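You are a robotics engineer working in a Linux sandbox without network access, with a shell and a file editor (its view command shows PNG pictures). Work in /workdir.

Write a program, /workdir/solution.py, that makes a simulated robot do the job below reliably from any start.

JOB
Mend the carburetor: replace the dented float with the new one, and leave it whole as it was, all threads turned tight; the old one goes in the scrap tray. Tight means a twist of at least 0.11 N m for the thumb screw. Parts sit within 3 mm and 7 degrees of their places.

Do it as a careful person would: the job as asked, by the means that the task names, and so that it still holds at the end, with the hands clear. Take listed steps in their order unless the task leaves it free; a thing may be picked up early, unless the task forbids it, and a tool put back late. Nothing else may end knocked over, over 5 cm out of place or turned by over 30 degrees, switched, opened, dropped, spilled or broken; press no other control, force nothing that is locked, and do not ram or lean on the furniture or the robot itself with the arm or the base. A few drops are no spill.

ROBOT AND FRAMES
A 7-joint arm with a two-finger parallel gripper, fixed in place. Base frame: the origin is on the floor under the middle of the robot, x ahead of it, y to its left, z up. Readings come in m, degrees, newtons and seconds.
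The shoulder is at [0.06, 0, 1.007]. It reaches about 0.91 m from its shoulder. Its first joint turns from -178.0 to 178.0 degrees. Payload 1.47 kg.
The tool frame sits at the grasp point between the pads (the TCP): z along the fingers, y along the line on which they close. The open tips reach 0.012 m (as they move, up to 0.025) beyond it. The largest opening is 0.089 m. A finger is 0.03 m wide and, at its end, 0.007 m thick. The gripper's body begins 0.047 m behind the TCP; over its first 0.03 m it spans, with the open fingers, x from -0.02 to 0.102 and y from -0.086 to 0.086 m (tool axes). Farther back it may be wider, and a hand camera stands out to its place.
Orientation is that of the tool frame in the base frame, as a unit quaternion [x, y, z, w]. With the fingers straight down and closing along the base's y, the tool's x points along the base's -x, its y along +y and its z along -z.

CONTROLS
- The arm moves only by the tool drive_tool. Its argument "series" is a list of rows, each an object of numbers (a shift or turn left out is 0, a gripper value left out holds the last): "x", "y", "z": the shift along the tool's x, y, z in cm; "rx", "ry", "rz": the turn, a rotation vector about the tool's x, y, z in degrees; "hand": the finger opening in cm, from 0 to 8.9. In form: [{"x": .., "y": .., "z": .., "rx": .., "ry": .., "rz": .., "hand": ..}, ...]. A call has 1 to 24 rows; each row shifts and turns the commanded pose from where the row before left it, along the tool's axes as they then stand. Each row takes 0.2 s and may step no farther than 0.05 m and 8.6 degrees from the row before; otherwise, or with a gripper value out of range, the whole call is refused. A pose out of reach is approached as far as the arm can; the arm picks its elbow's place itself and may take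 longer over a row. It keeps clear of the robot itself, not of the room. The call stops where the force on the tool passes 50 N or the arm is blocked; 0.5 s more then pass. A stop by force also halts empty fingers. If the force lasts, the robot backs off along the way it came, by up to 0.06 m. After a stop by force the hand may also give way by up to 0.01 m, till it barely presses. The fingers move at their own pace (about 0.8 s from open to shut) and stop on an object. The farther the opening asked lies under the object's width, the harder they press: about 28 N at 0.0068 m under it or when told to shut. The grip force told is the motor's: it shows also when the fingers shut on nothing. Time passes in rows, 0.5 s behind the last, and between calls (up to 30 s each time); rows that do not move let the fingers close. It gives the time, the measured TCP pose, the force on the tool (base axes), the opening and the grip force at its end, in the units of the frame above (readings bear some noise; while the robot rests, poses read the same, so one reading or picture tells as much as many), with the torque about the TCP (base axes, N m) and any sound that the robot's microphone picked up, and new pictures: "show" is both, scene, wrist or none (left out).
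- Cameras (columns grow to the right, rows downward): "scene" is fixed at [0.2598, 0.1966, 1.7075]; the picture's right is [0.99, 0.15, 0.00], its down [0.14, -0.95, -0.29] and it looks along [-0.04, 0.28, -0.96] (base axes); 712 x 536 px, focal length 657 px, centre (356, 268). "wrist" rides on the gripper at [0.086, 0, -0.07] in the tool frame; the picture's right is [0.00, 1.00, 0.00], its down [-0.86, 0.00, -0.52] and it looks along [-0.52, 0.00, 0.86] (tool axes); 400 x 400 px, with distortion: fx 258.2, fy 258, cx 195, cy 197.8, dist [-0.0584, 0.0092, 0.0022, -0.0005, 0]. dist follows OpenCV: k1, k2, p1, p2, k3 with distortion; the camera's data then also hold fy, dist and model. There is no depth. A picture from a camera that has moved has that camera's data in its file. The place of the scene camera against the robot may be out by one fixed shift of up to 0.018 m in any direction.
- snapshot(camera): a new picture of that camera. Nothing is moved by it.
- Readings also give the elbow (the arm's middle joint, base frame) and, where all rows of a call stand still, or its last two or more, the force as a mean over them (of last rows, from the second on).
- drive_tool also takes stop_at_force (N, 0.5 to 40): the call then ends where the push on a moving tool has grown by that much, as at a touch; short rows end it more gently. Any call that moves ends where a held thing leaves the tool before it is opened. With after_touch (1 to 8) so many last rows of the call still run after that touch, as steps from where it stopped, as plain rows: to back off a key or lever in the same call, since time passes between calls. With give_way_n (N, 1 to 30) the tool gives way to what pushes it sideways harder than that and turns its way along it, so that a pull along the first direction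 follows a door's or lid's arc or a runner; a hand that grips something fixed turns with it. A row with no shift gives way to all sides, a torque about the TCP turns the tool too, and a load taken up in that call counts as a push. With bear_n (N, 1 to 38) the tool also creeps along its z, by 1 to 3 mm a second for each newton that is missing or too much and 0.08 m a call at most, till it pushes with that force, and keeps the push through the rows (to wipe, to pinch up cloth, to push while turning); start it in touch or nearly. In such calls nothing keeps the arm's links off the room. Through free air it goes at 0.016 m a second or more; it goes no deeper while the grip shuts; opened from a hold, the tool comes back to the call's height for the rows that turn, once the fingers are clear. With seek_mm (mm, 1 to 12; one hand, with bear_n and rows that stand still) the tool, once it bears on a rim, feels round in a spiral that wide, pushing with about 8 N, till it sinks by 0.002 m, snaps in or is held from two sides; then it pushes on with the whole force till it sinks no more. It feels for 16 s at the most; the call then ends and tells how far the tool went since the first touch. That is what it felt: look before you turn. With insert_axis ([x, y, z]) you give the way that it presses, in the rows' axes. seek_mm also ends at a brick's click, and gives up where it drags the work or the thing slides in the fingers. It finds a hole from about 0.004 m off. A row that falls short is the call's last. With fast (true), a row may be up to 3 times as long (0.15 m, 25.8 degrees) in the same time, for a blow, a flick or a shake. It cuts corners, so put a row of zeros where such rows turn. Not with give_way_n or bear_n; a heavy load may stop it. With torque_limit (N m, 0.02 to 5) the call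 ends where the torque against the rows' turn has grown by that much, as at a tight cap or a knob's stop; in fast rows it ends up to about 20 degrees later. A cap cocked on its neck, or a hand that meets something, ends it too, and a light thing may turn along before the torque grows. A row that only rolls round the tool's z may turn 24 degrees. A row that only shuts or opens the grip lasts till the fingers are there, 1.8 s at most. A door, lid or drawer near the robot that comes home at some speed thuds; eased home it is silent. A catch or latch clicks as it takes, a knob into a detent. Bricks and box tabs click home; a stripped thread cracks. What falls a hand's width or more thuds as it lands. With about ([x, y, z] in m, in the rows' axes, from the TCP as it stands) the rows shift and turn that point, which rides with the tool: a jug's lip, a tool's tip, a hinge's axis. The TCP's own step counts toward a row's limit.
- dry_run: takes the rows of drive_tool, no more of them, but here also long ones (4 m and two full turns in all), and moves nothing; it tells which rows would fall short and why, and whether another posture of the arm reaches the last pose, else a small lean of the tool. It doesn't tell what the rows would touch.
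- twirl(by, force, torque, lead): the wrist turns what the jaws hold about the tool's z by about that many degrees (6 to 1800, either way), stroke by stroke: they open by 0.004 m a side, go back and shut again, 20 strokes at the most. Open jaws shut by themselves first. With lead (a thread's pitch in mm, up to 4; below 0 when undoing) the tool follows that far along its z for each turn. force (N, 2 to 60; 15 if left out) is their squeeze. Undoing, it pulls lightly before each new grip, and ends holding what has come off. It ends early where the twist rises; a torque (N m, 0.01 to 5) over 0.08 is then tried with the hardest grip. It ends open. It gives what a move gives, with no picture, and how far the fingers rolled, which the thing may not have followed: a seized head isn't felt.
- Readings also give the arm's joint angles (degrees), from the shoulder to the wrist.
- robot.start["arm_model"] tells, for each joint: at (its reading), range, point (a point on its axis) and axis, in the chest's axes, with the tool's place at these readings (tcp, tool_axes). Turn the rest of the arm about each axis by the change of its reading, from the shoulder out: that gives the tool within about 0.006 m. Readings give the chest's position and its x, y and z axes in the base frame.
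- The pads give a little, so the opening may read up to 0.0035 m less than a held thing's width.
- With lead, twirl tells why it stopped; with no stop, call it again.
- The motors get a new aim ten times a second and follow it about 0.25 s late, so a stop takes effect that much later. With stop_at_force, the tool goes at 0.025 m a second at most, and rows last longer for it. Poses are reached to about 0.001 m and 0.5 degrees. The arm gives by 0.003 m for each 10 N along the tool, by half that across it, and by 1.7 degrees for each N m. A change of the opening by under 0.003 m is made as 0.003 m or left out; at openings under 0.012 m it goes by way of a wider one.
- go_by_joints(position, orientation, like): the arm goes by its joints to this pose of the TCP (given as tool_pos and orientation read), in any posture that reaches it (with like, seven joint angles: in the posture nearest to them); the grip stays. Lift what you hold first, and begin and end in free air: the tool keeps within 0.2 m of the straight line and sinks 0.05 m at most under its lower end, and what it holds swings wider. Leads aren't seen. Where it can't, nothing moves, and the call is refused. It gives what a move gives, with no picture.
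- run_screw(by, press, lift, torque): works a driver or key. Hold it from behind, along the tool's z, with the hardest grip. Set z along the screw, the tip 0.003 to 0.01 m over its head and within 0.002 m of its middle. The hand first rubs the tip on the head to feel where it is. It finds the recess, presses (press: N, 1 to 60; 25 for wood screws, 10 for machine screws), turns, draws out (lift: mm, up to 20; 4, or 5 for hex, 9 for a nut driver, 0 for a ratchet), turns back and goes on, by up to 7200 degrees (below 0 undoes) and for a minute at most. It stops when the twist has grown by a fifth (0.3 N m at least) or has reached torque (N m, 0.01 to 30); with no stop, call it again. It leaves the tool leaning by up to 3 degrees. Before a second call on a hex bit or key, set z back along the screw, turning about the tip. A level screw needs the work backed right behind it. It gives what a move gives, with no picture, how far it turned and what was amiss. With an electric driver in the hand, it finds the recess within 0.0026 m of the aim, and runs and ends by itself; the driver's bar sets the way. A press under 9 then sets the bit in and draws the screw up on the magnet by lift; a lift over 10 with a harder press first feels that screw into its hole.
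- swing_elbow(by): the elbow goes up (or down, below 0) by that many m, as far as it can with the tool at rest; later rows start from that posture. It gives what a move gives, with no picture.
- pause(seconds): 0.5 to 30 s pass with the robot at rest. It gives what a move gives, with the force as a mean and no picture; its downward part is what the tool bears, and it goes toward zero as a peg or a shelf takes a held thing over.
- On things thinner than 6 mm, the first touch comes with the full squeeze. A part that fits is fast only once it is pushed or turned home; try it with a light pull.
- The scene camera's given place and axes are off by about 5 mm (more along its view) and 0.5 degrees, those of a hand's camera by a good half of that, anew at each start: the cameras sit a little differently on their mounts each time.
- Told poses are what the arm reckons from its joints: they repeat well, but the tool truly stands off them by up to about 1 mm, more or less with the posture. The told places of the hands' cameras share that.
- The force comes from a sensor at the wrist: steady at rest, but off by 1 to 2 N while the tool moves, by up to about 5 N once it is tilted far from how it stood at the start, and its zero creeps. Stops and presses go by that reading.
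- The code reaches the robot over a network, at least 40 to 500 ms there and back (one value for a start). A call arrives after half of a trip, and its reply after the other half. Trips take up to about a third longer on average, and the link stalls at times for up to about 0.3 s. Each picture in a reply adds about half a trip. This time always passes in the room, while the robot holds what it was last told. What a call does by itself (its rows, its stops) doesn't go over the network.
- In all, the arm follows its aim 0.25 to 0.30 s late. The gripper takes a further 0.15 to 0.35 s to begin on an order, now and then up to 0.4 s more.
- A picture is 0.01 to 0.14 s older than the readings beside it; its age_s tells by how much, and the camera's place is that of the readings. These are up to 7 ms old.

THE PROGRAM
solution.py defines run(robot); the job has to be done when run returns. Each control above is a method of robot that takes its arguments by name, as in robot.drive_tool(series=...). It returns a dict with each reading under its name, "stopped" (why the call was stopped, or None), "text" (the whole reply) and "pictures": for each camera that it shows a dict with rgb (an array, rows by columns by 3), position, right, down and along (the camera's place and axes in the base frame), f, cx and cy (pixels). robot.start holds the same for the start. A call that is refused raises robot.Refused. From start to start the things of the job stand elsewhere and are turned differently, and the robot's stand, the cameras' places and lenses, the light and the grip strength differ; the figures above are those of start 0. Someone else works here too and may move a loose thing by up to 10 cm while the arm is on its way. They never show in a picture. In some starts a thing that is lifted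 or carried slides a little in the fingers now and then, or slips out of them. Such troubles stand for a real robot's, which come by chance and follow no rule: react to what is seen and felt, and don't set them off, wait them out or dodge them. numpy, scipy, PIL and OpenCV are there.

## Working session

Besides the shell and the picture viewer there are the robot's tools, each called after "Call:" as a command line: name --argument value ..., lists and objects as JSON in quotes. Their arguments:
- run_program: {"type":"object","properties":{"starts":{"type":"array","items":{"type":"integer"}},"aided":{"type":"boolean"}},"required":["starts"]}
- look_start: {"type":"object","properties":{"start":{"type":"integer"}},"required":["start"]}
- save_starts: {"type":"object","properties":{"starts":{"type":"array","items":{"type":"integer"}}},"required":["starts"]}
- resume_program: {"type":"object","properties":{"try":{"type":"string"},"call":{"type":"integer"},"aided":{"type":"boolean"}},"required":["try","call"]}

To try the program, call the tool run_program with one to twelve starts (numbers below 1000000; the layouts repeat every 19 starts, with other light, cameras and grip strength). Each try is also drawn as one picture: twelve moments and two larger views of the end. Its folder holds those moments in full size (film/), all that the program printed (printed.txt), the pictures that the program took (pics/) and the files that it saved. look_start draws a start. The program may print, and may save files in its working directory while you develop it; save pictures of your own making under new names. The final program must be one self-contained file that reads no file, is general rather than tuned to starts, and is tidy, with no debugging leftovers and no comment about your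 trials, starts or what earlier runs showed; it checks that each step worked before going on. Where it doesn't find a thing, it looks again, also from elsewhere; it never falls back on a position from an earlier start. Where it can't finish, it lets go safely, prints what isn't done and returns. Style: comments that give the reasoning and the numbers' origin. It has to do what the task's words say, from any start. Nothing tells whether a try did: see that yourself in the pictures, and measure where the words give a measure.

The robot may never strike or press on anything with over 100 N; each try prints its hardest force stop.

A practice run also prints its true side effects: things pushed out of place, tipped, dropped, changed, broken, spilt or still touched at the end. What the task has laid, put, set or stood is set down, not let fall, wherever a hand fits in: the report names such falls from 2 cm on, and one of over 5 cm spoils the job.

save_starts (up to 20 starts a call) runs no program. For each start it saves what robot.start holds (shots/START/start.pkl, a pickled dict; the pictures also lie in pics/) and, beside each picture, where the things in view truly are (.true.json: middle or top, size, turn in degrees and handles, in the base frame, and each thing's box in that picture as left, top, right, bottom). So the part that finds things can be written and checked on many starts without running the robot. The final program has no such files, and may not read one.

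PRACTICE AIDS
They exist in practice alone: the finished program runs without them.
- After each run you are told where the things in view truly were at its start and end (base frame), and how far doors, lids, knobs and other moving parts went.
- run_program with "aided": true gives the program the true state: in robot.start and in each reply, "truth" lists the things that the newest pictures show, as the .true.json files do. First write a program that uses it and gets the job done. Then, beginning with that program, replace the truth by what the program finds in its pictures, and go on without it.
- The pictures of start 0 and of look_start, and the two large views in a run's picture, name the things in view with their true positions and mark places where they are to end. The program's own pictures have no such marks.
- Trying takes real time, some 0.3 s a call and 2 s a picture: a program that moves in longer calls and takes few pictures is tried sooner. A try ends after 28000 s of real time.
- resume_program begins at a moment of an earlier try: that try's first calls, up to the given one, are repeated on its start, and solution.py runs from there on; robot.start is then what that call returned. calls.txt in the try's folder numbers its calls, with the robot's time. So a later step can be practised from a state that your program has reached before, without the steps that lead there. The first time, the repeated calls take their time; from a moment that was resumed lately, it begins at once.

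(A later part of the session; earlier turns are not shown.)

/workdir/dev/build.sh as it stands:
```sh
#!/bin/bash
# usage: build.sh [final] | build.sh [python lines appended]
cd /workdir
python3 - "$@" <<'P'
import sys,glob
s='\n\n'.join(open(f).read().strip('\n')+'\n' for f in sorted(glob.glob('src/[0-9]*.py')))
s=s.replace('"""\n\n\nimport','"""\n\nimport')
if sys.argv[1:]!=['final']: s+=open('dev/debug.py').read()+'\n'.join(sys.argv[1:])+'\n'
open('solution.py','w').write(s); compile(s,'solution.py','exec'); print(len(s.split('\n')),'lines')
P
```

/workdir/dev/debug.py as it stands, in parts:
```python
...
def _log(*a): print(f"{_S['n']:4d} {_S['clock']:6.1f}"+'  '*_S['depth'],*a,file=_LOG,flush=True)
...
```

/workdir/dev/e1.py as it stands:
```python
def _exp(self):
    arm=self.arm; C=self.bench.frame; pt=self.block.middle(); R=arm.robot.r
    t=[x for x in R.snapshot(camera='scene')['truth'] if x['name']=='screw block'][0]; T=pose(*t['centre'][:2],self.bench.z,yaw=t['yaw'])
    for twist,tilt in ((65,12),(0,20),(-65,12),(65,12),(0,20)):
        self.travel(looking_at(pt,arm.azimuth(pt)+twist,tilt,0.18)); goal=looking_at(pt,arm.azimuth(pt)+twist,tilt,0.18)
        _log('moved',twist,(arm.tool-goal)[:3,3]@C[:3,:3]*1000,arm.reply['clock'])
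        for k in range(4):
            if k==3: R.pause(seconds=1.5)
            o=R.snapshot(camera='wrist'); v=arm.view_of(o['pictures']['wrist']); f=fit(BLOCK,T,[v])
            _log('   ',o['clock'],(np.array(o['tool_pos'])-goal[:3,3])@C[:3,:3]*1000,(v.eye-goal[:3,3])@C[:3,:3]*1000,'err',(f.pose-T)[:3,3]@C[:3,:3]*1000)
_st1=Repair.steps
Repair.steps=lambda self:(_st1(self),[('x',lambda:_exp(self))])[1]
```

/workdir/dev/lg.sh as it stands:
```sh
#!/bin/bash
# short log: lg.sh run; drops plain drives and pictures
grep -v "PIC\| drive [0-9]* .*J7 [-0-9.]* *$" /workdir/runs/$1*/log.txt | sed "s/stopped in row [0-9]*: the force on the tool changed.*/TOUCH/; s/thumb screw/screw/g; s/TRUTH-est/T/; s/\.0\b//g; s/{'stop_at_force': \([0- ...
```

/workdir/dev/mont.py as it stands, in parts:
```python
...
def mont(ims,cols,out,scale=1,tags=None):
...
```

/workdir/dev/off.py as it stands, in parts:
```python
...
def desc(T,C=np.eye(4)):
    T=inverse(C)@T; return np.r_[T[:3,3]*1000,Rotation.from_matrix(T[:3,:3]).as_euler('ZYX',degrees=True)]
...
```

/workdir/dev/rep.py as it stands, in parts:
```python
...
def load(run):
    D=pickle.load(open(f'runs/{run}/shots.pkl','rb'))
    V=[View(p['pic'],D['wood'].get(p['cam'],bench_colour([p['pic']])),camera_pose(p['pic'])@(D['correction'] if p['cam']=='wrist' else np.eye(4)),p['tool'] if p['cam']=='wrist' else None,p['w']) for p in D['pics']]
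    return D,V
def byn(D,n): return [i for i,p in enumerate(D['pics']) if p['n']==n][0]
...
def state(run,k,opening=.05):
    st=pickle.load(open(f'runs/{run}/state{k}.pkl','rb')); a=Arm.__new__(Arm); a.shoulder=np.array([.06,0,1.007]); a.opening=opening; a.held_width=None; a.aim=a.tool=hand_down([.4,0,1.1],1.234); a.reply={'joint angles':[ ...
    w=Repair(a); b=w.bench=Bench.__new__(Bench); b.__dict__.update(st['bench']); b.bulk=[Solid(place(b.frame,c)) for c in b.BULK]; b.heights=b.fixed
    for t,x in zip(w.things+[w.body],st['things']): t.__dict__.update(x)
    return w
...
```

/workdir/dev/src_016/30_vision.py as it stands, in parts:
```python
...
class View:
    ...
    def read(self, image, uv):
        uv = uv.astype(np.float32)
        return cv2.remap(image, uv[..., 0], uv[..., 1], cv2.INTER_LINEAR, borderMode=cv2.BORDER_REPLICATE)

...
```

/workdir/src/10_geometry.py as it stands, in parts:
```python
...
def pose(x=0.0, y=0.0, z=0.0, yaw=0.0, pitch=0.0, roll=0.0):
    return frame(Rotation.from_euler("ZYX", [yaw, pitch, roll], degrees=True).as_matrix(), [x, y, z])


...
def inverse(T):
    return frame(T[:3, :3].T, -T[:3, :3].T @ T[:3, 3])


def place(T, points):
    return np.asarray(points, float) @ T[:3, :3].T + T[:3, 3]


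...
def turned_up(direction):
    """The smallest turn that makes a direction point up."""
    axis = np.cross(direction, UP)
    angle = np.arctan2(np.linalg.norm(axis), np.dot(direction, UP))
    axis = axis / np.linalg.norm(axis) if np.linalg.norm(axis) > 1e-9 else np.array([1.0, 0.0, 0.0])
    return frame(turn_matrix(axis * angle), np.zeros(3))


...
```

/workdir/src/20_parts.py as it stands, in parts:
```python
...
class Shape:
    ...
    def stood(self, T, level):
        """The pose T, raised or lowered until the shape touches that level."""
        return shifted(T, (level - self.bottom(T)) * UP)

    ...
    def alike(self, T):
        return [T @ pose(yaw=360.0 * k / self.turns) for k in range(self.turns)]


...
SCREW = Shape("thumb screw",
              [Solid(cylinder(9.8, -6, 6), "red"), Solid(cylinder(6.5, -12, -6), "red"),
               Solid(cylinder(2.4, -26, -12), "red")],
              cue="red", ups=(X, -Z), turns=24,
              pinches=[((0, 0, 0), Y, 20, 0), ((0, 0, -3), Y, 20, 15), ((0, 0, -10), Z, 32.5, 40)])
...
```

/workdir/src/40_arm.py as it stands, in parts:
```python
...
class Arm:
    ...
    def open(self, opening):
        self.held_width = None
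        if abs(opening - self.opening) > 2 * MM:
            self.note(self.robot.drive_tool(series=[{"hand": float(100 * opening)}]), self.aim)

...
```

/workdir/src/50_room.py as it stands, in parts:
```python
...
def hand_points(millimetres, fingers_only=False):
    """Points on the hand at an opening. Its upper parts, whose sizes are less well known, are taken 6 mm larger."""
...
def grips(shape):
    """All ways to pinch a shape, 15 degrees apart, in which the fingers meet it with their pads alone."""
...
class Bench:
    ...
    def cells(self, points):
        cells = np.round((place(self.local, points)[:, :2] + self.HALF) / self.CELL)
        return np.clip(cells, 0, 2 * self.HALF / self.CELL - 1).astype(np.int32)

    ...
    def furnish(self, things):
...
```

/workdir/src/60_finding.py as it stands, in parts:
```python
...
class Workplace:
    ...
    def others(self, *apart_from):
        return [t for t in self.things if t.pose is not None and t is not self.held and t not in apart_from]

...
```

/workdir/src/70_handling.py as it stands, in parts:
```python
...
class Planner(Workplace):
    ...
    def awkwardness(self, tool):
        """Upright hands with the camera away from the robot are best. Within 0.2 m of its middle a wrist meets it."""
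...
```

Call:
resume_program --try "018_start12" --call 21 --aided true

```text
start 12: the program ran to its end; ended at 35 s after 5 calls; force stops 0; side effects: none; picture: runs/019_start12/film.png
truly, at the start (base frame, m): new float middle [0.343, 0.338, 0.73], turned -88.0 degrees; air horn middle [0.344, 0.457, 0.854], turned -45.0 degrees; thumb screw middle [0.28, 0.464, 0.843], turned -45.0 degrees; thumb screw middle [0.351, 0.393, 0.843], turned -45.0 degrees; scrap top [0.219, 0.387, 0.724], turned -157.0 degrees; scrap tray middle [0.219, 0.387, 0.734], turned -157.0 degrees; screw block middle [0.53, 0.403, 0.729], turned -45.0 degrees; coil lead middle [0.648, 0.189, 0.816]; lead boot middle [0.687, 0.136, 0.865], turned -45.0 degrees
truly, at the end (base frame, m): new float middle [0.343, 0.338, 0.73], turned -88.0 degrees; air horn middle [0.344, 0.457, 0.854], turned -45.0 degrees; thumb screw middle [0.28, 0.464, 0.843], turned -45.0 degrees; thumb screw middle [0.351, 0.393, 0.843], turned -45.0 degrees; scrap top [0.219, 0.387, 0.724], turned -157.0 degrees; screw block middle [0.53, 0.403, 0.729], turned -45.0 degrees; coil lead middle [0.648, 0.189, 0.816]; lead boot middle [0.54, 0.123, 0.729], turned -46.0 degrees; lead boot middle [0.687, 0.136, 0.865], turned -45.0 degrees; lead boot middle [0.609, 0.098, 0.729], turned 45.0 degrees; scrap tray middle [0.219, 0.387, 0.734], turned -157.0 degrees; leaflet middle [0.532, 0.741, 0.853], turned -52.0 degrees
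       ~~~~~^^^
  File "solution.py", line 1747, in run
    repair.attempt(steps[0][1])
    ~~~~~~~~~~~~~~^^^^^^^^^^^^^
  File "solution.py", line 1722, in attempt
    step()
    ~~~~^^
  File "solution.py", line 1874, in <lambda>
    Repair.steps=lambda self:(_st1(self),[('x',lambda:_exp(self))])[1]
                                                      ~~~~^^^^^^
  File "solution.py", line 1872, in _exp
    _log('   ',o['clock'],(np.array(o['tool_pos'])-goal[:3,3])@C[:3,:3]*1000,(v.eye-goal[:3,3])@C[:3,:3]*1000,'err',(f.pose-T)[:3,3]@C[:3,:3]*1000)
               ~^^^^^^^^^
KeyError: 'clock'
```

```bash
cd /workdir; grep -v "drive" runs/019*/log.txt | cut -c12-150
```

```text
 moved 65 [-0.2 -0.5  1.4] 35.0
 Traceback (most recent call last):
ution.py", line 1859, in run
un0(P)
~~~^^^
ution.py", line 1747, in run
attempt(steps[0][1])
~~~~~~~^^^^^^^^^^^^^
ution.py", line 1722, in attempt


ution.py", line 1874, in <lambda>
steps=lambda self:(_st1(self),[('x',lambda:_exp(self))])[1]
                                           ~~~~^^^^^^
ution.py", line 1872, in _exp
  ',o['clock'],(np.array(o['tool_pos'])-goal[:3,3])@C[:3,:3]*1000,(v.eye-goal[:3,3])@C[:3,:3]*1000,'err',(f.pose-T)[:3,3]@C[:3,:3]*1000)
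    ~^^^^^^^^^
clock'
```

```bash
cd /workdir; python3 - <<'P'
s=open('dev/e1.py').read()
a=s.index("            _log('   '"); b=s.index('_st1=')
s=s[:a]+"            _log('   ',[x for x in o if x not in('pictures','truth','stopped','text')] if k==0 and twist==65 else '',(o['pictures']['wrist']['position']-place(goal,(.0863,0,-.0696)))@C[:3,:3]*1000,o['pictures']['wrist']['age_s'],'err',(f.pose-T)[:3,3]@C[:3,:3]*1000)\n"+s[b:]
open('dev/e1.py','w').write(s)
P
dev/build.sh "RESUME='/workdir/runs/018_start12/state1.pkl'" "$(cat dev/e1.py)"
```

```text
1875 lines
```

Call:
resume_program --try "018_start12" --call 21 --aided true

```text
start 12: the program ran to its end; ended at 62 s after 41 calls; force stops 0; side effects: none; picture: runs/020_start12/film.png
truly, at the start (base frame, m): new float middle [0.343, 0.338, 0.73], turned -88.0 degrees; air horn middle [0.344, 0.457, 0.854], turned -45.0 degrees; thumb screw middle [0.28, 0.464, 0.843], turned -45.0 degrees; thumb screw middle [0.351, 0.393, 0.843], turned -45.0 degrees; scrap top [0.219, 0.387, 0.724], turned -157.0 degrees; scrap tray middle [0.219, 0.387, 0.734], turned -157.0 degrees; screw block middle [0.53, 0.403, 0.729], turned -45.0 degrees; coil lead middle [0.648, 0.189, 0.816]; lead boot middle [0.687, 0.136, 0.865], turned -45.0 degrees
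truly, at the end (base frame, m): new float middle [0.343, 0.338, 0.73], turned -88.0 degrees; air horn middle [0.344, 0.457, 0.854], turned -45.0 degrees; thumb screw middle [0.28, 0.464, 0.843], turned -45.0 degrees; thumb screw middle [0.351, 0.393, 0.843], turned -45.0 degrees; scrap top [0.219, 0.387, 0.724], turned -157.0 degrees; screw block middle [0.53, 0.403, 0.729], turned -45.0 degrees; coil lead middle [0.648, 0.189, 0.816]; lead boot middle [0.687, 0.136, 0.865], turned -45.0 degrees; lead boot middle [0.54, 0.123, 0.729], turned -46.0 degrees; scrap tray middle [0.219, 0.387, 0.734], turned -157.0 degrees; lead boot middle [0.609, 0.098, 0.729], turned 45.0 degrees; leaflet middle [0.532, 0.741, 0.853], turned -52.0 degrees; lead boot middle [0.562, 0.052, 0.729], turned 45.0 degrees; lead boot middle [0.624, 0.036, 0.729], turned 45.0 degrees; lead boot middle [0.578, -0.011, 0.729], turned 45.0 degrees
```

```bash
cd /workdir; grep -v "drive" runs/020*/log.txt | cut -c12-150
```

```text
 moved 65 [-0.6 -0.2  0.8] 34.2
     ['taken'] [-0.4 -0.   0.9] 0.048 err [ 0.2 -0.1 -0. ]
      [-0.3 -0.   0.9] 0.048 err [ 0. -0. -0.]
      [-0.3 -0.   0.9] 0.025 err [-0.1  0.  -0. ]
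      [-0.3 -0.1  1.1] 0.032 err [ 0.  -0.1 -0. ]
 moved 0 [-0.2  0.   0.7] 39.4
      [-0.   0.1  1.3] 0.031 err [-0.5  0.  -0. ]
      [-0.  -0.1  0.8] 0.031 err [-0.4 -0.2 -0. ]
      [0.1 0.1 1. ] 0.042 err [-0.6 -0.  -0. ]
      [-0.   0.2  1. ] 0.026 err [-0.6 -0.  -0. ]
 moved -65 [ 0.1 -0.1  0.1] 46.2
      [-0.2  0.6  0.4] 0.035 err [-0.9  0.1 -0. ]
      [-0.3  0.7  0.5] 0.035 err [-0.8  0.1 -0. ]
      [-0.3  0.7  0.5] 0.045 err [-0.8  0.1 -0. ]
      [-0.2  0.7  0.5] 0.053 err [-0.8  0.1 -0. ]
 moved 65 [0.1 0.2 0.1] 53.0
     ['taken'] [-0.2  0.9  0.3] 0.025 err [-0.1  0.4 -0. ]
      [-0.3  0.9  0.4] 0.035 err [-0.   0.3 -0. ]
      [-0.5  0.9  0.3] 0.045 err [-0.1  0.3 -0. ]
      [-0.3  0.9  0.3] 0.03 err [ 0.   0.4 -0. ]
 moved 0 [-0.5 -0.2  0.5] 58.3
      [-0.4  1.   0.6] 0.022 err [-0.5  0.1 -0. ]
      [-0.4  1.   0.5] 0.022 err [-0.5  0.  -0. ]
      [-0.4  1.   0.5] 0.033 err [-0.5  0.  -0. ]
      [-0.4  1.1  0.5] 0.05 err [-0.5  0.1 -0. ]
 > recover 
```

```bash
cd /workdir; cat > dev/L.sh <<'P'
#!/bin/bash
# L.sh run from to [width]
W=400 /workdir/dev/lg.sh $1 | awk -v a=$2 -v b=$3 '$1>=a && $1<=b' | sed "s/cpu.*//; s/{'bear_n[^}]*}/SEEK/; s/taken [^]]*] //; s/^ *\([0-9]*\) [0-9.]*/\1/; s/-0\b\([^.]\)/0\1/g; s/screw block/block/g; s/ 0 0\]/]/g; s/would fall short: row [0-9, ]*//" | cut -c1-${4:-170}
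P
chmod +x dev/L.sh; dev/L.sh 018_start12 268 300 | head -20; echo; dev/L.sh 018_start14 318 362 | head -24; echo; dev/L.sh 018_start17 384 404 | head -24
```

```text
270 = search new float [-175.6 45.9 -104.4 | 117.4]0.99 [-175.8 45.8 -104.4 | -61.9]0.59 
270 = search new float [-175.9 46 -101.2 | 107.1 0 90]0.29 [-176 46.1 -101.2 | -73.2 0 90]0.27 
270 = search new float [-175.7 45.8 -104.4 | -62.2 0 180]0.89 [-175.7 45.8 -104.4 | 118 0 -180]0.60 
270 = search new float [-177.3 52.6 -94.2 | 79 -90 129.2]0.46 [-182 54 -94.2 | 79.1 -90 39.3]0.44 
270 = search new float [-177.3 52.6 -94.2 | -101 90 50.2]0.45 [-177.4 52.6 -94.2 | -101.1 90 -129.8]0.42 
270 = refine new float [-175.6 45.9 -104.7 | 117.5] sup 0.73 seen 1.00 col 0.91 T [0.3 1.2 0.9] yaw 118 tilt 0 
270 = recognise new float [-175.6 45.9 -104.7 | 117.5] 
271 = plan new float Seat grip [0 3 15.9 | 90 0 180] cost 0+4+9 tool [-178.3 44.6 -88.8 | -152.5 0 -180] to [0.2 -30.6 -3.3 | 90.1 0 -180] open 0.054 -> Seat 
271 > pick new float
274 = confirm new float True [-175.6 45.9 -104.7 | 117.5] d [ 1. 1.1 -0. ] 1.2 sup 0.80 seen 1.00 col 0.99 T [-0.2 0.7 0.9] yaw 118 tilt 0
277 = confirm new float True [-175.1 46.5 -104.7 | 118.1] d [ 0.2 0.8 -0. ] 1.7 sup 0.57 seen 1.00 col 0.98 T [-0.2 0.7 0.9] yaw 118 tilt 0
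279 > put Seat
283 = regard [-2.7 0 16.4 | 90 0 -180] (0.68 [-0.1 0.6 0.5] 0) (0.62 [-0. 0.7 -1. ] -2.5) T [0. 1.6 2. ] yaw 0 tilt 0 
285 = regard [-2.7 0 16.4 | 90 0 -180] (0.76 [-0.1 -0.1 0.8] 0) (0.75 [ 0. -0.1 0.7] 0.8) T [0.1 1.6 1.3] yaw 0 tilt 0 
287 drive 16 f3 [-0.2 -30.4 2.8 | 90 0.1 -179.9] F [-0.4, -1, -0.4] w 0.042 J7 20.3 TOUCH
288 = regard [-2.7 0 16.4 | 90 0 -180] (0.59 [ 0.1 0.2 -0.7] 0) (0.61 [-0. 0.1 -0.6] -1.1) T [0. 1.3 1.8] yaw 0 tilt 0 
289 drive 2 SEEK [1.4 -31.4 -2.7 | 90.1 0.7 179.9] F [-0.4, -0.4, -0.5] w 0.042 J7 20.4 stopped in row 2: it sank and bears again, or is held from two sides; the commande
289 = lower Seat True gap 0.2 target [0.2 -33.6 -19.3 | 0.1] 
291 > check new float Seat
300 = refine new float [1.4 -33.5 -16.7 | 0.4] sup 0.70 seen 1.00 col 0.89 T [ 0.6 1. -1. ] yaw 0 tilt 0 

322 = refine baffle [-0.4 -23.9 6.8 | 0.3] sup 0.92 seen 1.00 col 0.82 T [ 1.6 -0.1 -0.9] yaw 0 tilt 0 
322 #### STEP 8 put the air horn back
322 > bring air horn Seat
323 = plan air horn Seat grip [0 31 39.6 | 0 0 180] cost 0+3+5 tool [245.8 -73.9 -75.4 | 0.3 0 -180] to [0.3 31 39.6 | 0.1 0 -180] open 0.06 -> Seat 
323 > pick air horn
327 = confirm air horn False [246 -104.9 -115 | 0.3] d [-0.2 0.8 -0. ] 1.8 sup 0.08 seen 0.92 col 0.08 T [ 43.3 -50. -0.5] yaw -7 tilt 0
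327 !! pick air horn Trouble the air horn is not where it was
327 > recover 
327 > locate air horn
330 = search air horn [293.2 -139.5 -106.6 | 14.3]0.24 [294.8 -136.8 -106.6 | 75.4]0.22 
333 = search air horn [35.8 9 -115 | -0.4]0.33 [34.1 9.3 -115 | 179.8]0.32 
333 = search air horn [431.3 -15.1 -10 | -89.1]0.43 [431.4 -14.9 -10 | -179.8]0.42 
336 = search air horn [349.8 -112.1 -1.6 | 14.6]0.24 [349.1 -115.4 -1.6 | 99.9]0.21 
339 = search air horn [160.2 -257.1 -115 | 42.9]0.26 [45.3 15.2 -115 | -14.6]0.25 
339 = search air horn [384.6 -1.5 -10 | -90.1]0.32 [385.1 1.7 -10 | 88.2]0.30 
340 dry (row 1: the arm would meet the robot's body; short by 0.195 m and 26 degrees; another posture of the arm reaches the last po
343 = search air horn [55.1 1.3 -115 | -16.9]0.21 [55.6 -1.3 -115 | 100]0.20 
343 = search air horn [-95.4 42.7 -10 | -90]0.36 [-94.9 42.7 -10 | 0.2]0.32 
346 = search air horn [-29.1 40.9 -1.7 | -179]0.40 [-28.6 42.3 -1.7 | 90.1]0.30 
352 = search air horn [-29.1 40.9 -1.7 | -179]0.40 [-28.5 42.3 -1.7 | 90.1]0.31 
352 = refine air horn [-1.7 27.7 -97.1 | 89.3] sup 0.50 seen 0.49 col 0.87 T [ 291. -182.7 -18.4] yaw -7 tilt 0 
352 = recognise air horn None 
355 = search air horn [-236.1 189.6 -115 | 125.1]0.38 [-235 189.4 -115 | -52.8]0.38 
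355 = search air horn [1.8 76.9 -10 | 90.3]0.36 [-167.7 165.2 -10 | 153]0.34 

390 = refine screw [50.7 -40.6 18 | -86.1 -10.9 7.3] sup 0.80 seen 0.99 col 0.98 T [-0.9 1.4 -1. ] yaw -141 tilt 0 
391 = plan screw Thread grip [0 0 20.1 | 0 0 180] cost 6.3+15+0 tool [47.9 -37 37.6 | 124.5 13 179.2] to [50.2 -40 44.4 | 90 0 -180] open 0.032 -> Thread 
391 > pick screw
394 = confirm screw True [50.7 -40.6 18 | 124.5 13 -0.8] d [-0.8 0.9 -0. ] 1.3 sup 0.87 seen 0.88 col 0.94 T [-0.5 1. -1. ] yaw -141 tilt 0
397 = confirm screw True [50.3 -40.1 18 | 124.5 13 -0.8] d [ 0.3 -0.4 -0. ] 2.1 sup 0.91 seen 0.77 col 0.93 T [-0.6 1.1 -1. ] yaw -141 tilt 0
399 drive 6 f14 [48.1 -36.2 37.4 | 124.6 13.2 179.5] F [0.7, -0.1, 0.3] w 0.02 J7 -24.1 TOUCH
399 !! pick screw Trouble the screw is caught
399 > recover 
400 drive 6 f14 [48.1 -36.2 37.4 | 124.6 13.2 179.5] F [0.5, -0.1, 0.3] w 0.02 J7 -24 TOUCH
400 > put Thread
402 drive 2 [47.2 -36.4 72.9 | 124.6 13.1 179.4] F [0.5, 0.5, 0.3] w 0 J7 -24.6 stopped in row 2: the held thing left the tool; the commanded pose is now the measured one
402 !! put Thread Trouble it slipped out of the fingers
402 > recover 
402 > locate screw
```

```bash
cd /workdir; cat > dev/t15.py <<'P'
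import sys,warnings; warnings.simplefilter('ignore'); sys.argv=['x']
exec(open('dev/rep.py').read())
ims=[]
for run,ns,cue in (('018_start14',(327,330,333),'olive'),('018_start8',(None,),'pine')):
    D,V=load(run)
    if ns[0] is None: ns=[p['n'] for p in D['pics'] if 'block' in p['tag'] and p['n']>80][:1]
    for n in ns:
        v=V[byn(D,n)]; ims.append((v.rgb,np.dstack([np.clip(v.cue(cue)*128+64,0,255).astype(np.uint8)]*3)))
mont([a for a,b in ims]+[b for a,b in ims],4,'v/m.png',1,None)
P
python3 dev/t15.py; dev/L.sh 018_start8 88 215 | grep -v "search\|twirl" | head -30
```

```text
88 drive 24 [109.4 68.7 92.1 | 143.3 -0.3 -179.7] F [-0.1, -0.2, -0.3] w 0 J7 -34.6 stopped in row 21: the held thing left the tool; the commanded pose is now the measure
88 !! put Seat Trouble it slipped out of the fingers
88 > recover 
88 > locate screw
97 = refine screw [112.4 71.4 -105.2 | 74.5 -90 103.8] sup 0.79 seen 1.00 col 0.96 T [-1.3 -0.9 -2.3] yaw -80 tilt 69 
97 = recognise screw [112.4 71.4 -105.2 | 74.5 -90 103.8] 
97 > locate block
113 = refine block [105.4 21.8 -132.1 | 90] sup 0.32 seen 0.50 col 1.00 T [64.8 71.9 16.6] yaw 0 tilt 0 
113 = recognise block None 
125 = refine block [150.2 94.7 -115 | -179.7] sup 0.49 seen 0.70 col 1.00 T [20. -0.9 -0.4] yaw 0 tilt 0 
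125 = recognise block None 
134 = refine block [234.6 -168.7 -115 | -176.7] sup 0.22 seen 0.79 col 1.00 T [-64.4 262.4 -0.4] yaw 0 tilt 0 
134 = recognise block None 
150 = refine block [150.5 94.5 -115 | -179.8] sup 0.44 seen 0.83 col 0.99 T [19.7 -0.7 -0.4] yaw 0 tilt 0 
150 = recognise block None 
163 = refine block [534.8 -194.4 -131.9 | -179.9] sup 0.35 seen 0.98 col 1.00 
163 = recognise block None 
175 = refine block [225.2 -168 -102.4 | 179.6] sup 0.23 seen 0.79 col 1.00 T [-55. 261.8 -13. ] yaw 0 tilt 0 
175 = recognise block None 
175 !! locate block Lost the block was not found
175 > recover 
175 #### STEP 2 take out the second screw
175 > locate block
184 = refine block [392 -26.3 -128.4 | 87.8 3.3 6.7] sup 0.39 seen 0.80 col 1.00 T [-222.9 119.6 13.1] yaw 0 tilt 0 
184 = recognise block None 
196 = refine block [171.2 94.7 -115 | -179.7] sup 0.99 seen 0.73 col 1.00 T [-1.1 -0.9 -0.4] yaw 0 tilt 0 
196 = recognise block [171.2 94.7 -115 | -179.7] 
196 > bring screw Seat
197 = plan screw Seat grip [17.1 0 0 | 0 -90 0] cost 0+5+2 tool [112.4 71.4 -88.1 | -1.7 0 180] to [-175 -55 -88.1 | 87.2 0 -180] open 0.032 -> Layover 
197 > pick screw
```

View /workdir/v/m.png

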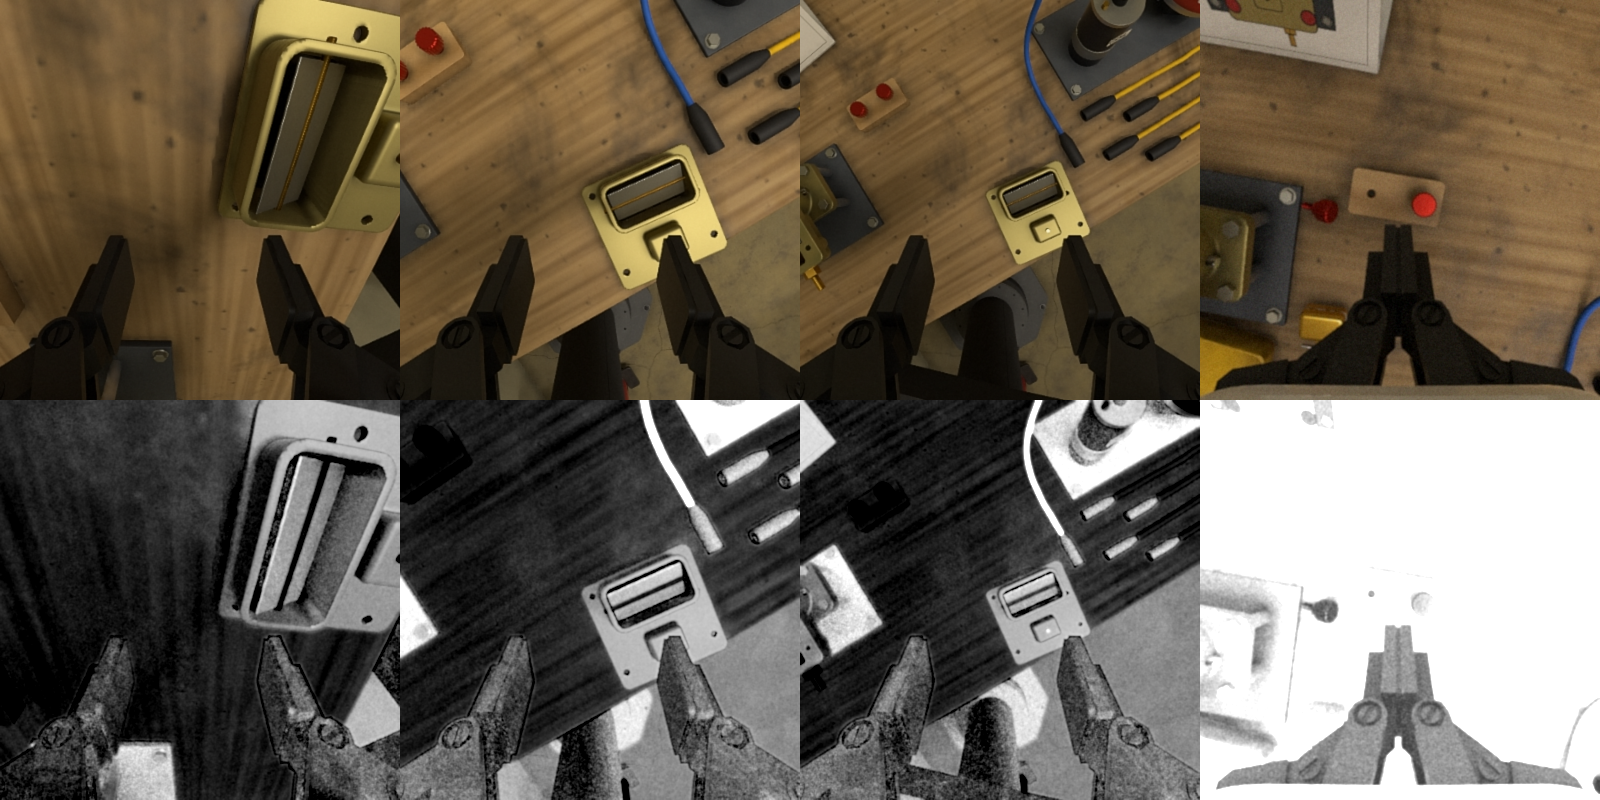

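```bash
cd /workdir; dev/L.sh 018_start15 402 450 | grep -v "search\|twirl\|dry" | head -16; echo; dev/L.sh 018_start9 410 570 | grep -v "search\|twirl\|dry\|> recover\|recognise" | head -42
```

```text
402 = plan screw Thread grip [0 0 17.1 | 0 0 180] cost 0+13+0 tool [192.5 96.3 -68 | 73.7 12.3 -178.5] to [49.4 -39.9 41.4 | 60.1 0 -180] open 0.032 -> Thread 
402 > pick screw
407 = confirm screw False [191 93 -84.7 | 73.7 12.3 1.5] d [-2. 3.8 -0. ] 1.9 sup 0.72 seen 0.89 col 0.98 T [ 0.1 4.3 -0.1] yaw -31 tilt 0
407 !! pick screw Trouble the screw is not where it was
407 > recover 
407 > locate screw
416 = refine screw [188.6 95.3 -86.2 | 81.6] sup 0.76 seen 0.96 col 0.93 T [1.6 0. 1.6] yaw -31 tilt 0 
416 = recognise screw [188.6 95.3 -86.2 | 81.6] 
416 > locate block
433 !! locate block OutOfReach the arm cannot bring the camera there
433 > recover 
436 go_by 0 [-0.4 0 269.3 | 73.4 0 180] F [-0.2, 0.1, 0] w 0.0316 J7 0.4 
437 = plan screw Thread grip [0 0 17.1 | 0 0 180] cost 0+1+0 tool [188.6 95.3 -69.1 | 51.6 0 180] to [49.4 -39.9 41.4 | 60.1 0 -180] open 0.032 -> Thread 
437 > pick screw
440 = confirm screw True [188.6 95.3 -86.2 | 51.6] d [-0.7 -0.2 0. ] 1.8 sup 0.76 seen 1.00 col 0.95 T [2. 0.1 1.6] yaw -31 tilt 0
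443 = confirm screw True [188.3 95.2 -86.2 | 51.6] d [-0.4 -1.1 0. ] 10.5 sup 0.66 seen 1.00 col 0.99 T [2.2 0.7 1.6] yaw -31 tilt 0

413 = refine screw [50.2 -40 17.9 | -82] sup 0.68 seen 1.00 col 0.98 T [-0.8 -0.2 0.6] yaw -80 tilt 0 
413 #### STEP 10 tighten the second screw
413 > bring screw Thread
414 = plan screw Thread grip [0 0 20.1 | 180 0 180] cost 6.3+13+0 tool [150.1 96.5 -65.7 | 77.6 10.2 172.2] to [-49.8 -39.8 44.7 | 105.1 0 -180] open 0.032 -> Thread 
414 > pick screw
418 = confirm screw True [152 92.4 -85.3 | -102.4 -10.2 7.8] d [ 0.4 0.9 -0. ] 18.1 sup 0.97 seen 0.91 col 0.98 T [-2.2 2.4 0.6] yaw 150 tilt 0
421 = confirm screw True [152.2 92.9 -85.3 | -102.4 -10.2 7.8] d [ 0.5 0.9 -0. ] 24.3 sup 0.93 seen 0.83 col 0.98 T [-2.5 1.9 0.6] yaw 150 tilt 0
424 > put Thread
426 drive 5 [150.3 96.9 68.3 | 77.5 10.3 172.1] F [0.6, -0.7, -0.2] w 0 J7 -5 stopped in row 4: the held thing left the tool; the commanded pose is now the measured one {
426 !! put Thread Trouble it slipped out of the fingers
426 > locate screw
435 = refine screw [115.2 107.7 -103 | 138.3 0 -180] sup 0.71 seen 1.00 col 0.99 T [ 5.8 -2.2 -2.5] yaw -20 tilt 132 
435 > locate block
444 = refine block [177 93.5 -115 | -177.8] sup 1.00 seen 0.80 col 1.00 T [-1.1 -0.3 0.6] yaw 2 tilt 0 
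445 = plan screw Thread grip [0 0 -22.1 | 180] cost 17.5+4+0 tool [115.2 107.7 -80.9 | 153.3 0 -180] to [160 -5 -86.9 | 78.3 0 180] open 0.032 -> Anywhere 
445 > pick screw
449 = confirm screw True [115.2 107.7 -103 | -26.7 0 180] d [ 0.7 0.1 -0. ] 0.7 sup 0.75 seen 1.00 col 0.98 T [ 5.5 -2.3 -2.5] yaw -20 tilt 132
452 = confirm screw True [115.5 107.7 -103 | -26.7 0 180] d [ 0.2 0.8 -0. ] 24.7 sup 0.31 seen 1.00 col 0.93 T [ 5.5 -2.3 -2.5] yaw -20 tilt 132
455 > put Anywhere
460 = regard [-0.5 0 23.3 | 180] (0.22 [-0. 1.2 2.4] 0) (0.25 [-0. 1.2 2. ] -1.2) T [ 0.9 -6. -3.5] yaw -80 tilt 133 
462 = regard [-0.5 0 23.3 | 180] (0.29 [-0.1 1.2 -3.1] 0) (0.27 [-0. 1.2 -3.4] -3.8) T [ 0.8 -5.8 -2.5] yaw -81 tilt 133 
464 drive 9 f3 [160.4 -4.6 -79.7 | 93.2 -0.1 -179.9] F [1, -1.4, -0.5] w 0.0203 J7 -34.2 TOUCH
464 = lower Anywhere True gap 5.9 target [160 -5 -109 | -86.5 0.1 -179.9] 
466 > locate screw
475 = refine screw [155.1 9.2 -109 | 99.2 0 -180] sup 0.97 seen 1.00 col 0.99 T [-0.5 0.1 0.5] yaw -67 tilt 180 
476 = plan screw Thread grip [15.2 0 -21 | 180 60 0] cost 52.5+62+17 tool [161.3 -4.7 -88 | 114.2 -60 -180] to [163.9 -54.8 -83.9 | 112.1 15 -180] open 0.032 -> Layover 
476 > pick screw
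480 = confirm screw True [155.1 9.2 -109 | -65.8 0 180] d [ 0.4 0.6 -0. ] 0.6 sup 1.00 seen 1.00 col 1.00 T [-0.7 -0.2 0.5] yaw -67 tilt 180
483 = confirm screw True [155.3 9.5 -109 | -65.8 0 180] d [ 0.1 0.4 -0. ] 2.2 sup 0.91 seen 1.00 col 1.00 T [-0.8 -0.4 0.5] yaw -67 tilt 180
485 > put Layover
490 = regard [-12.6 0 26.1 | 180 60 0] (0.97 [-1.5 1.1 1.8] 0) (0.97 [-0.9 1.1 1.3] 2) T [-0.6 2.5 2. ] yaw -71 tilt 105 
492 = regard [-12.4 0 25.9 | 180 60 0] (0.91 [-1.4 1.3 1.7] 0) (0.94 [-0.9 1.3 1.2] 2) T [-1. 2.7 1.8] yaw -72 tilt 105 
494 drive 9 f3 [162.6 -52.5 -82.7 | 111.7 14.9 -179.9] F [1, -0.8, -0.1] w 0.0199 J7 4.3 TOUCH
494 = lower Layover True gap -0.6 target [170 -70 -104 | -67.9 -75 180] 
496 > locate screw
505 = refine screw [175.6 -62.6 -105.2 | 100.2 -90 7.4] sup 0.93 seen 1.00 col 0.96 T [-1.3 -0.7 0.7] yaw 18 tilt 90 
506 = plan screw Thread grip [-18 0 15.2 | 180 30 180] cost 37.5+68+30 tool [180.2 -77 -87.2 | 107.6 -60 -180] to [203 111.9 -62.8 | 77.2 30 180] open 0.032 -> Seat 
506 > pick screw
509 = confirm screw True [175.6 -62.6 -105.2 | -79.8 90 -7.4] d [0.3 0.1 0. ] 0.4 sup 0.90 seen 1.00 col 0.97 T [-1.5 -0.8 0.7] yaw 18 tilt 90
512 = confirm screw True [175.8 -62.5 -105.2 | -79.8 90 -7.4] d [ 0.1 -0. 0. ] 0.6 sup 0.97 seen 1.00 col 0.96 T [-1.5 -0.7 0.7] yaw 18 tilt 90
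514 > put Seat
515 !! put Seat Trouble the arm cannot put the screw down like that
```

```bash
cd /workdir; export OMP_NUM_THREADS=1; cat > dev/t13.py <<'P'
import sys,time,warnings; warnings.simplefilter('ignore'); sys.argv=['x']
exec(open('dev/rep.py').read())
w=state('016_start4',1); C=w.bench.frame; t=w.screws[0]; b=w.bench
for x,y,yaw in ((111,59,-16),(105,112,92),(65,120,-19)):
    t.pose=SCREW.stood(C@pose(x/1e3,y/1e3,0,yaw=yaw)@turned_up(X),b.z); b.furnish(w.others(t)); best=[]
    for g in grips(SCREW):
        for T in SCREW.alike(t.pose)[::1]:
            tool=T@g.tool
            if tool[2,2]<-.8 and np.isfinite(w.awkwardness(tool)):
                P=place(tool,hand_points(int(g.width*1000)+5)); c,r=b.cells(P).T; d=P[:,2]-b.heights[r,c]; k=d.argmin()
                best.append((d[k],desc(tool,C).round(),(place(inverse(C),P[k])*1000).round(),(place(inverse(tool),P[k])*1000).round()))
    for o in sorted(best,key=lambda o:-o[0])[:2]: print(x,y,round(o[0]*1000,1),*o[1:])
h=(b.heights-b.z)*1000; im=cv2.applyColorMap(np.clip(np.sqrt(np.maximum(h,0))*16,0,255).astype(np.uint8),cv2.COLORMAP_TURBO); im[b.bare==0]//=2
cv2.imwrite('v/m.png',im[::-1][200:780,100:900])
P
timeout 300 python3 -u dev/t13.py
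```

```text
111 59 -0.7 [ 114.   52.  -84.  -12.   14. -164.] [ 119.   39. -116.] [15. 19. 25.]
111 59 -0.7 [ 114.   52.  -84.  -12.   14. -164.] [ 119.   39. -116.] [15. 19. 25.]
105 112 -2.3 [105. 113. -82. -88. -15. 180.] [ 131.  114. -100.] [ -5. -26.  17.]
105 112 -2.3 [105. 113. -82. -88. -15. 180.] [ 131.  114. -100.] [ -5. -27.  17.]
65 120 -12.3 [  83.  118.  -89.  153.  -29. -163.] [ 96. 185. -71.] [ 25.  60. -25.]
65 120 -12.3 [  83.  118.  -89.  153.  -29. -163.] [ 96. 185. -71.] [ 25.  60. -25.]
```

View /workdir/v/m.png

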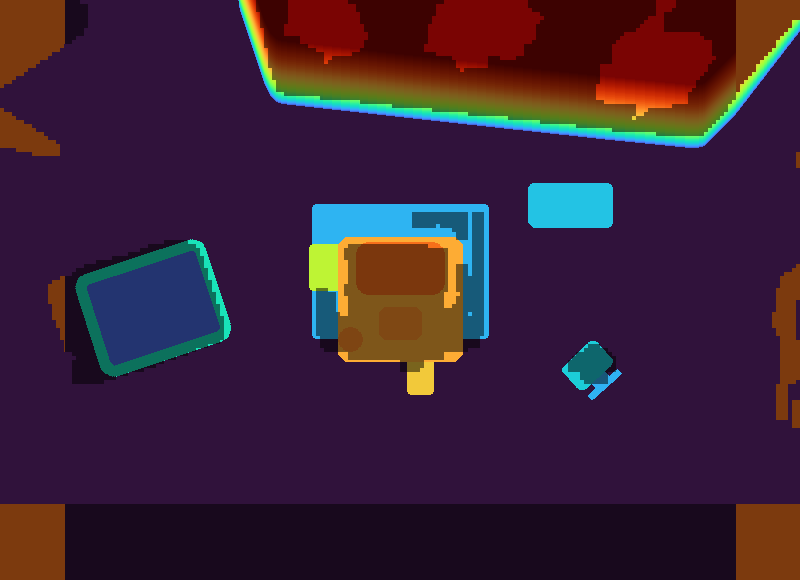

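```bash
cd /workdir; python3 - <<'P'
import cv2,glob,numpy as np
f=sorted(glob.glob('runs/018_start9/film/*.png'))
ims=[cv2.imread(x) for x in f]; print(ims[0].shape,[x[-9:] for x in f])
cv2.imwrite('v/m.png',np.vstack([np.hstack([cv2.resize(ims[i],(640,480)) for i in r]) for r in ((3,5),(6,8))]))
P
```

```text
(400, 640, 3) ['00_0s.png', '1_25s.png', '2_46s.png', '_189s.png', '_342s.png', '_467s.png', '_579s.png', '_681s.png', '_838s.png', '1083s.png', '1268s.png', '1585s.png']
```

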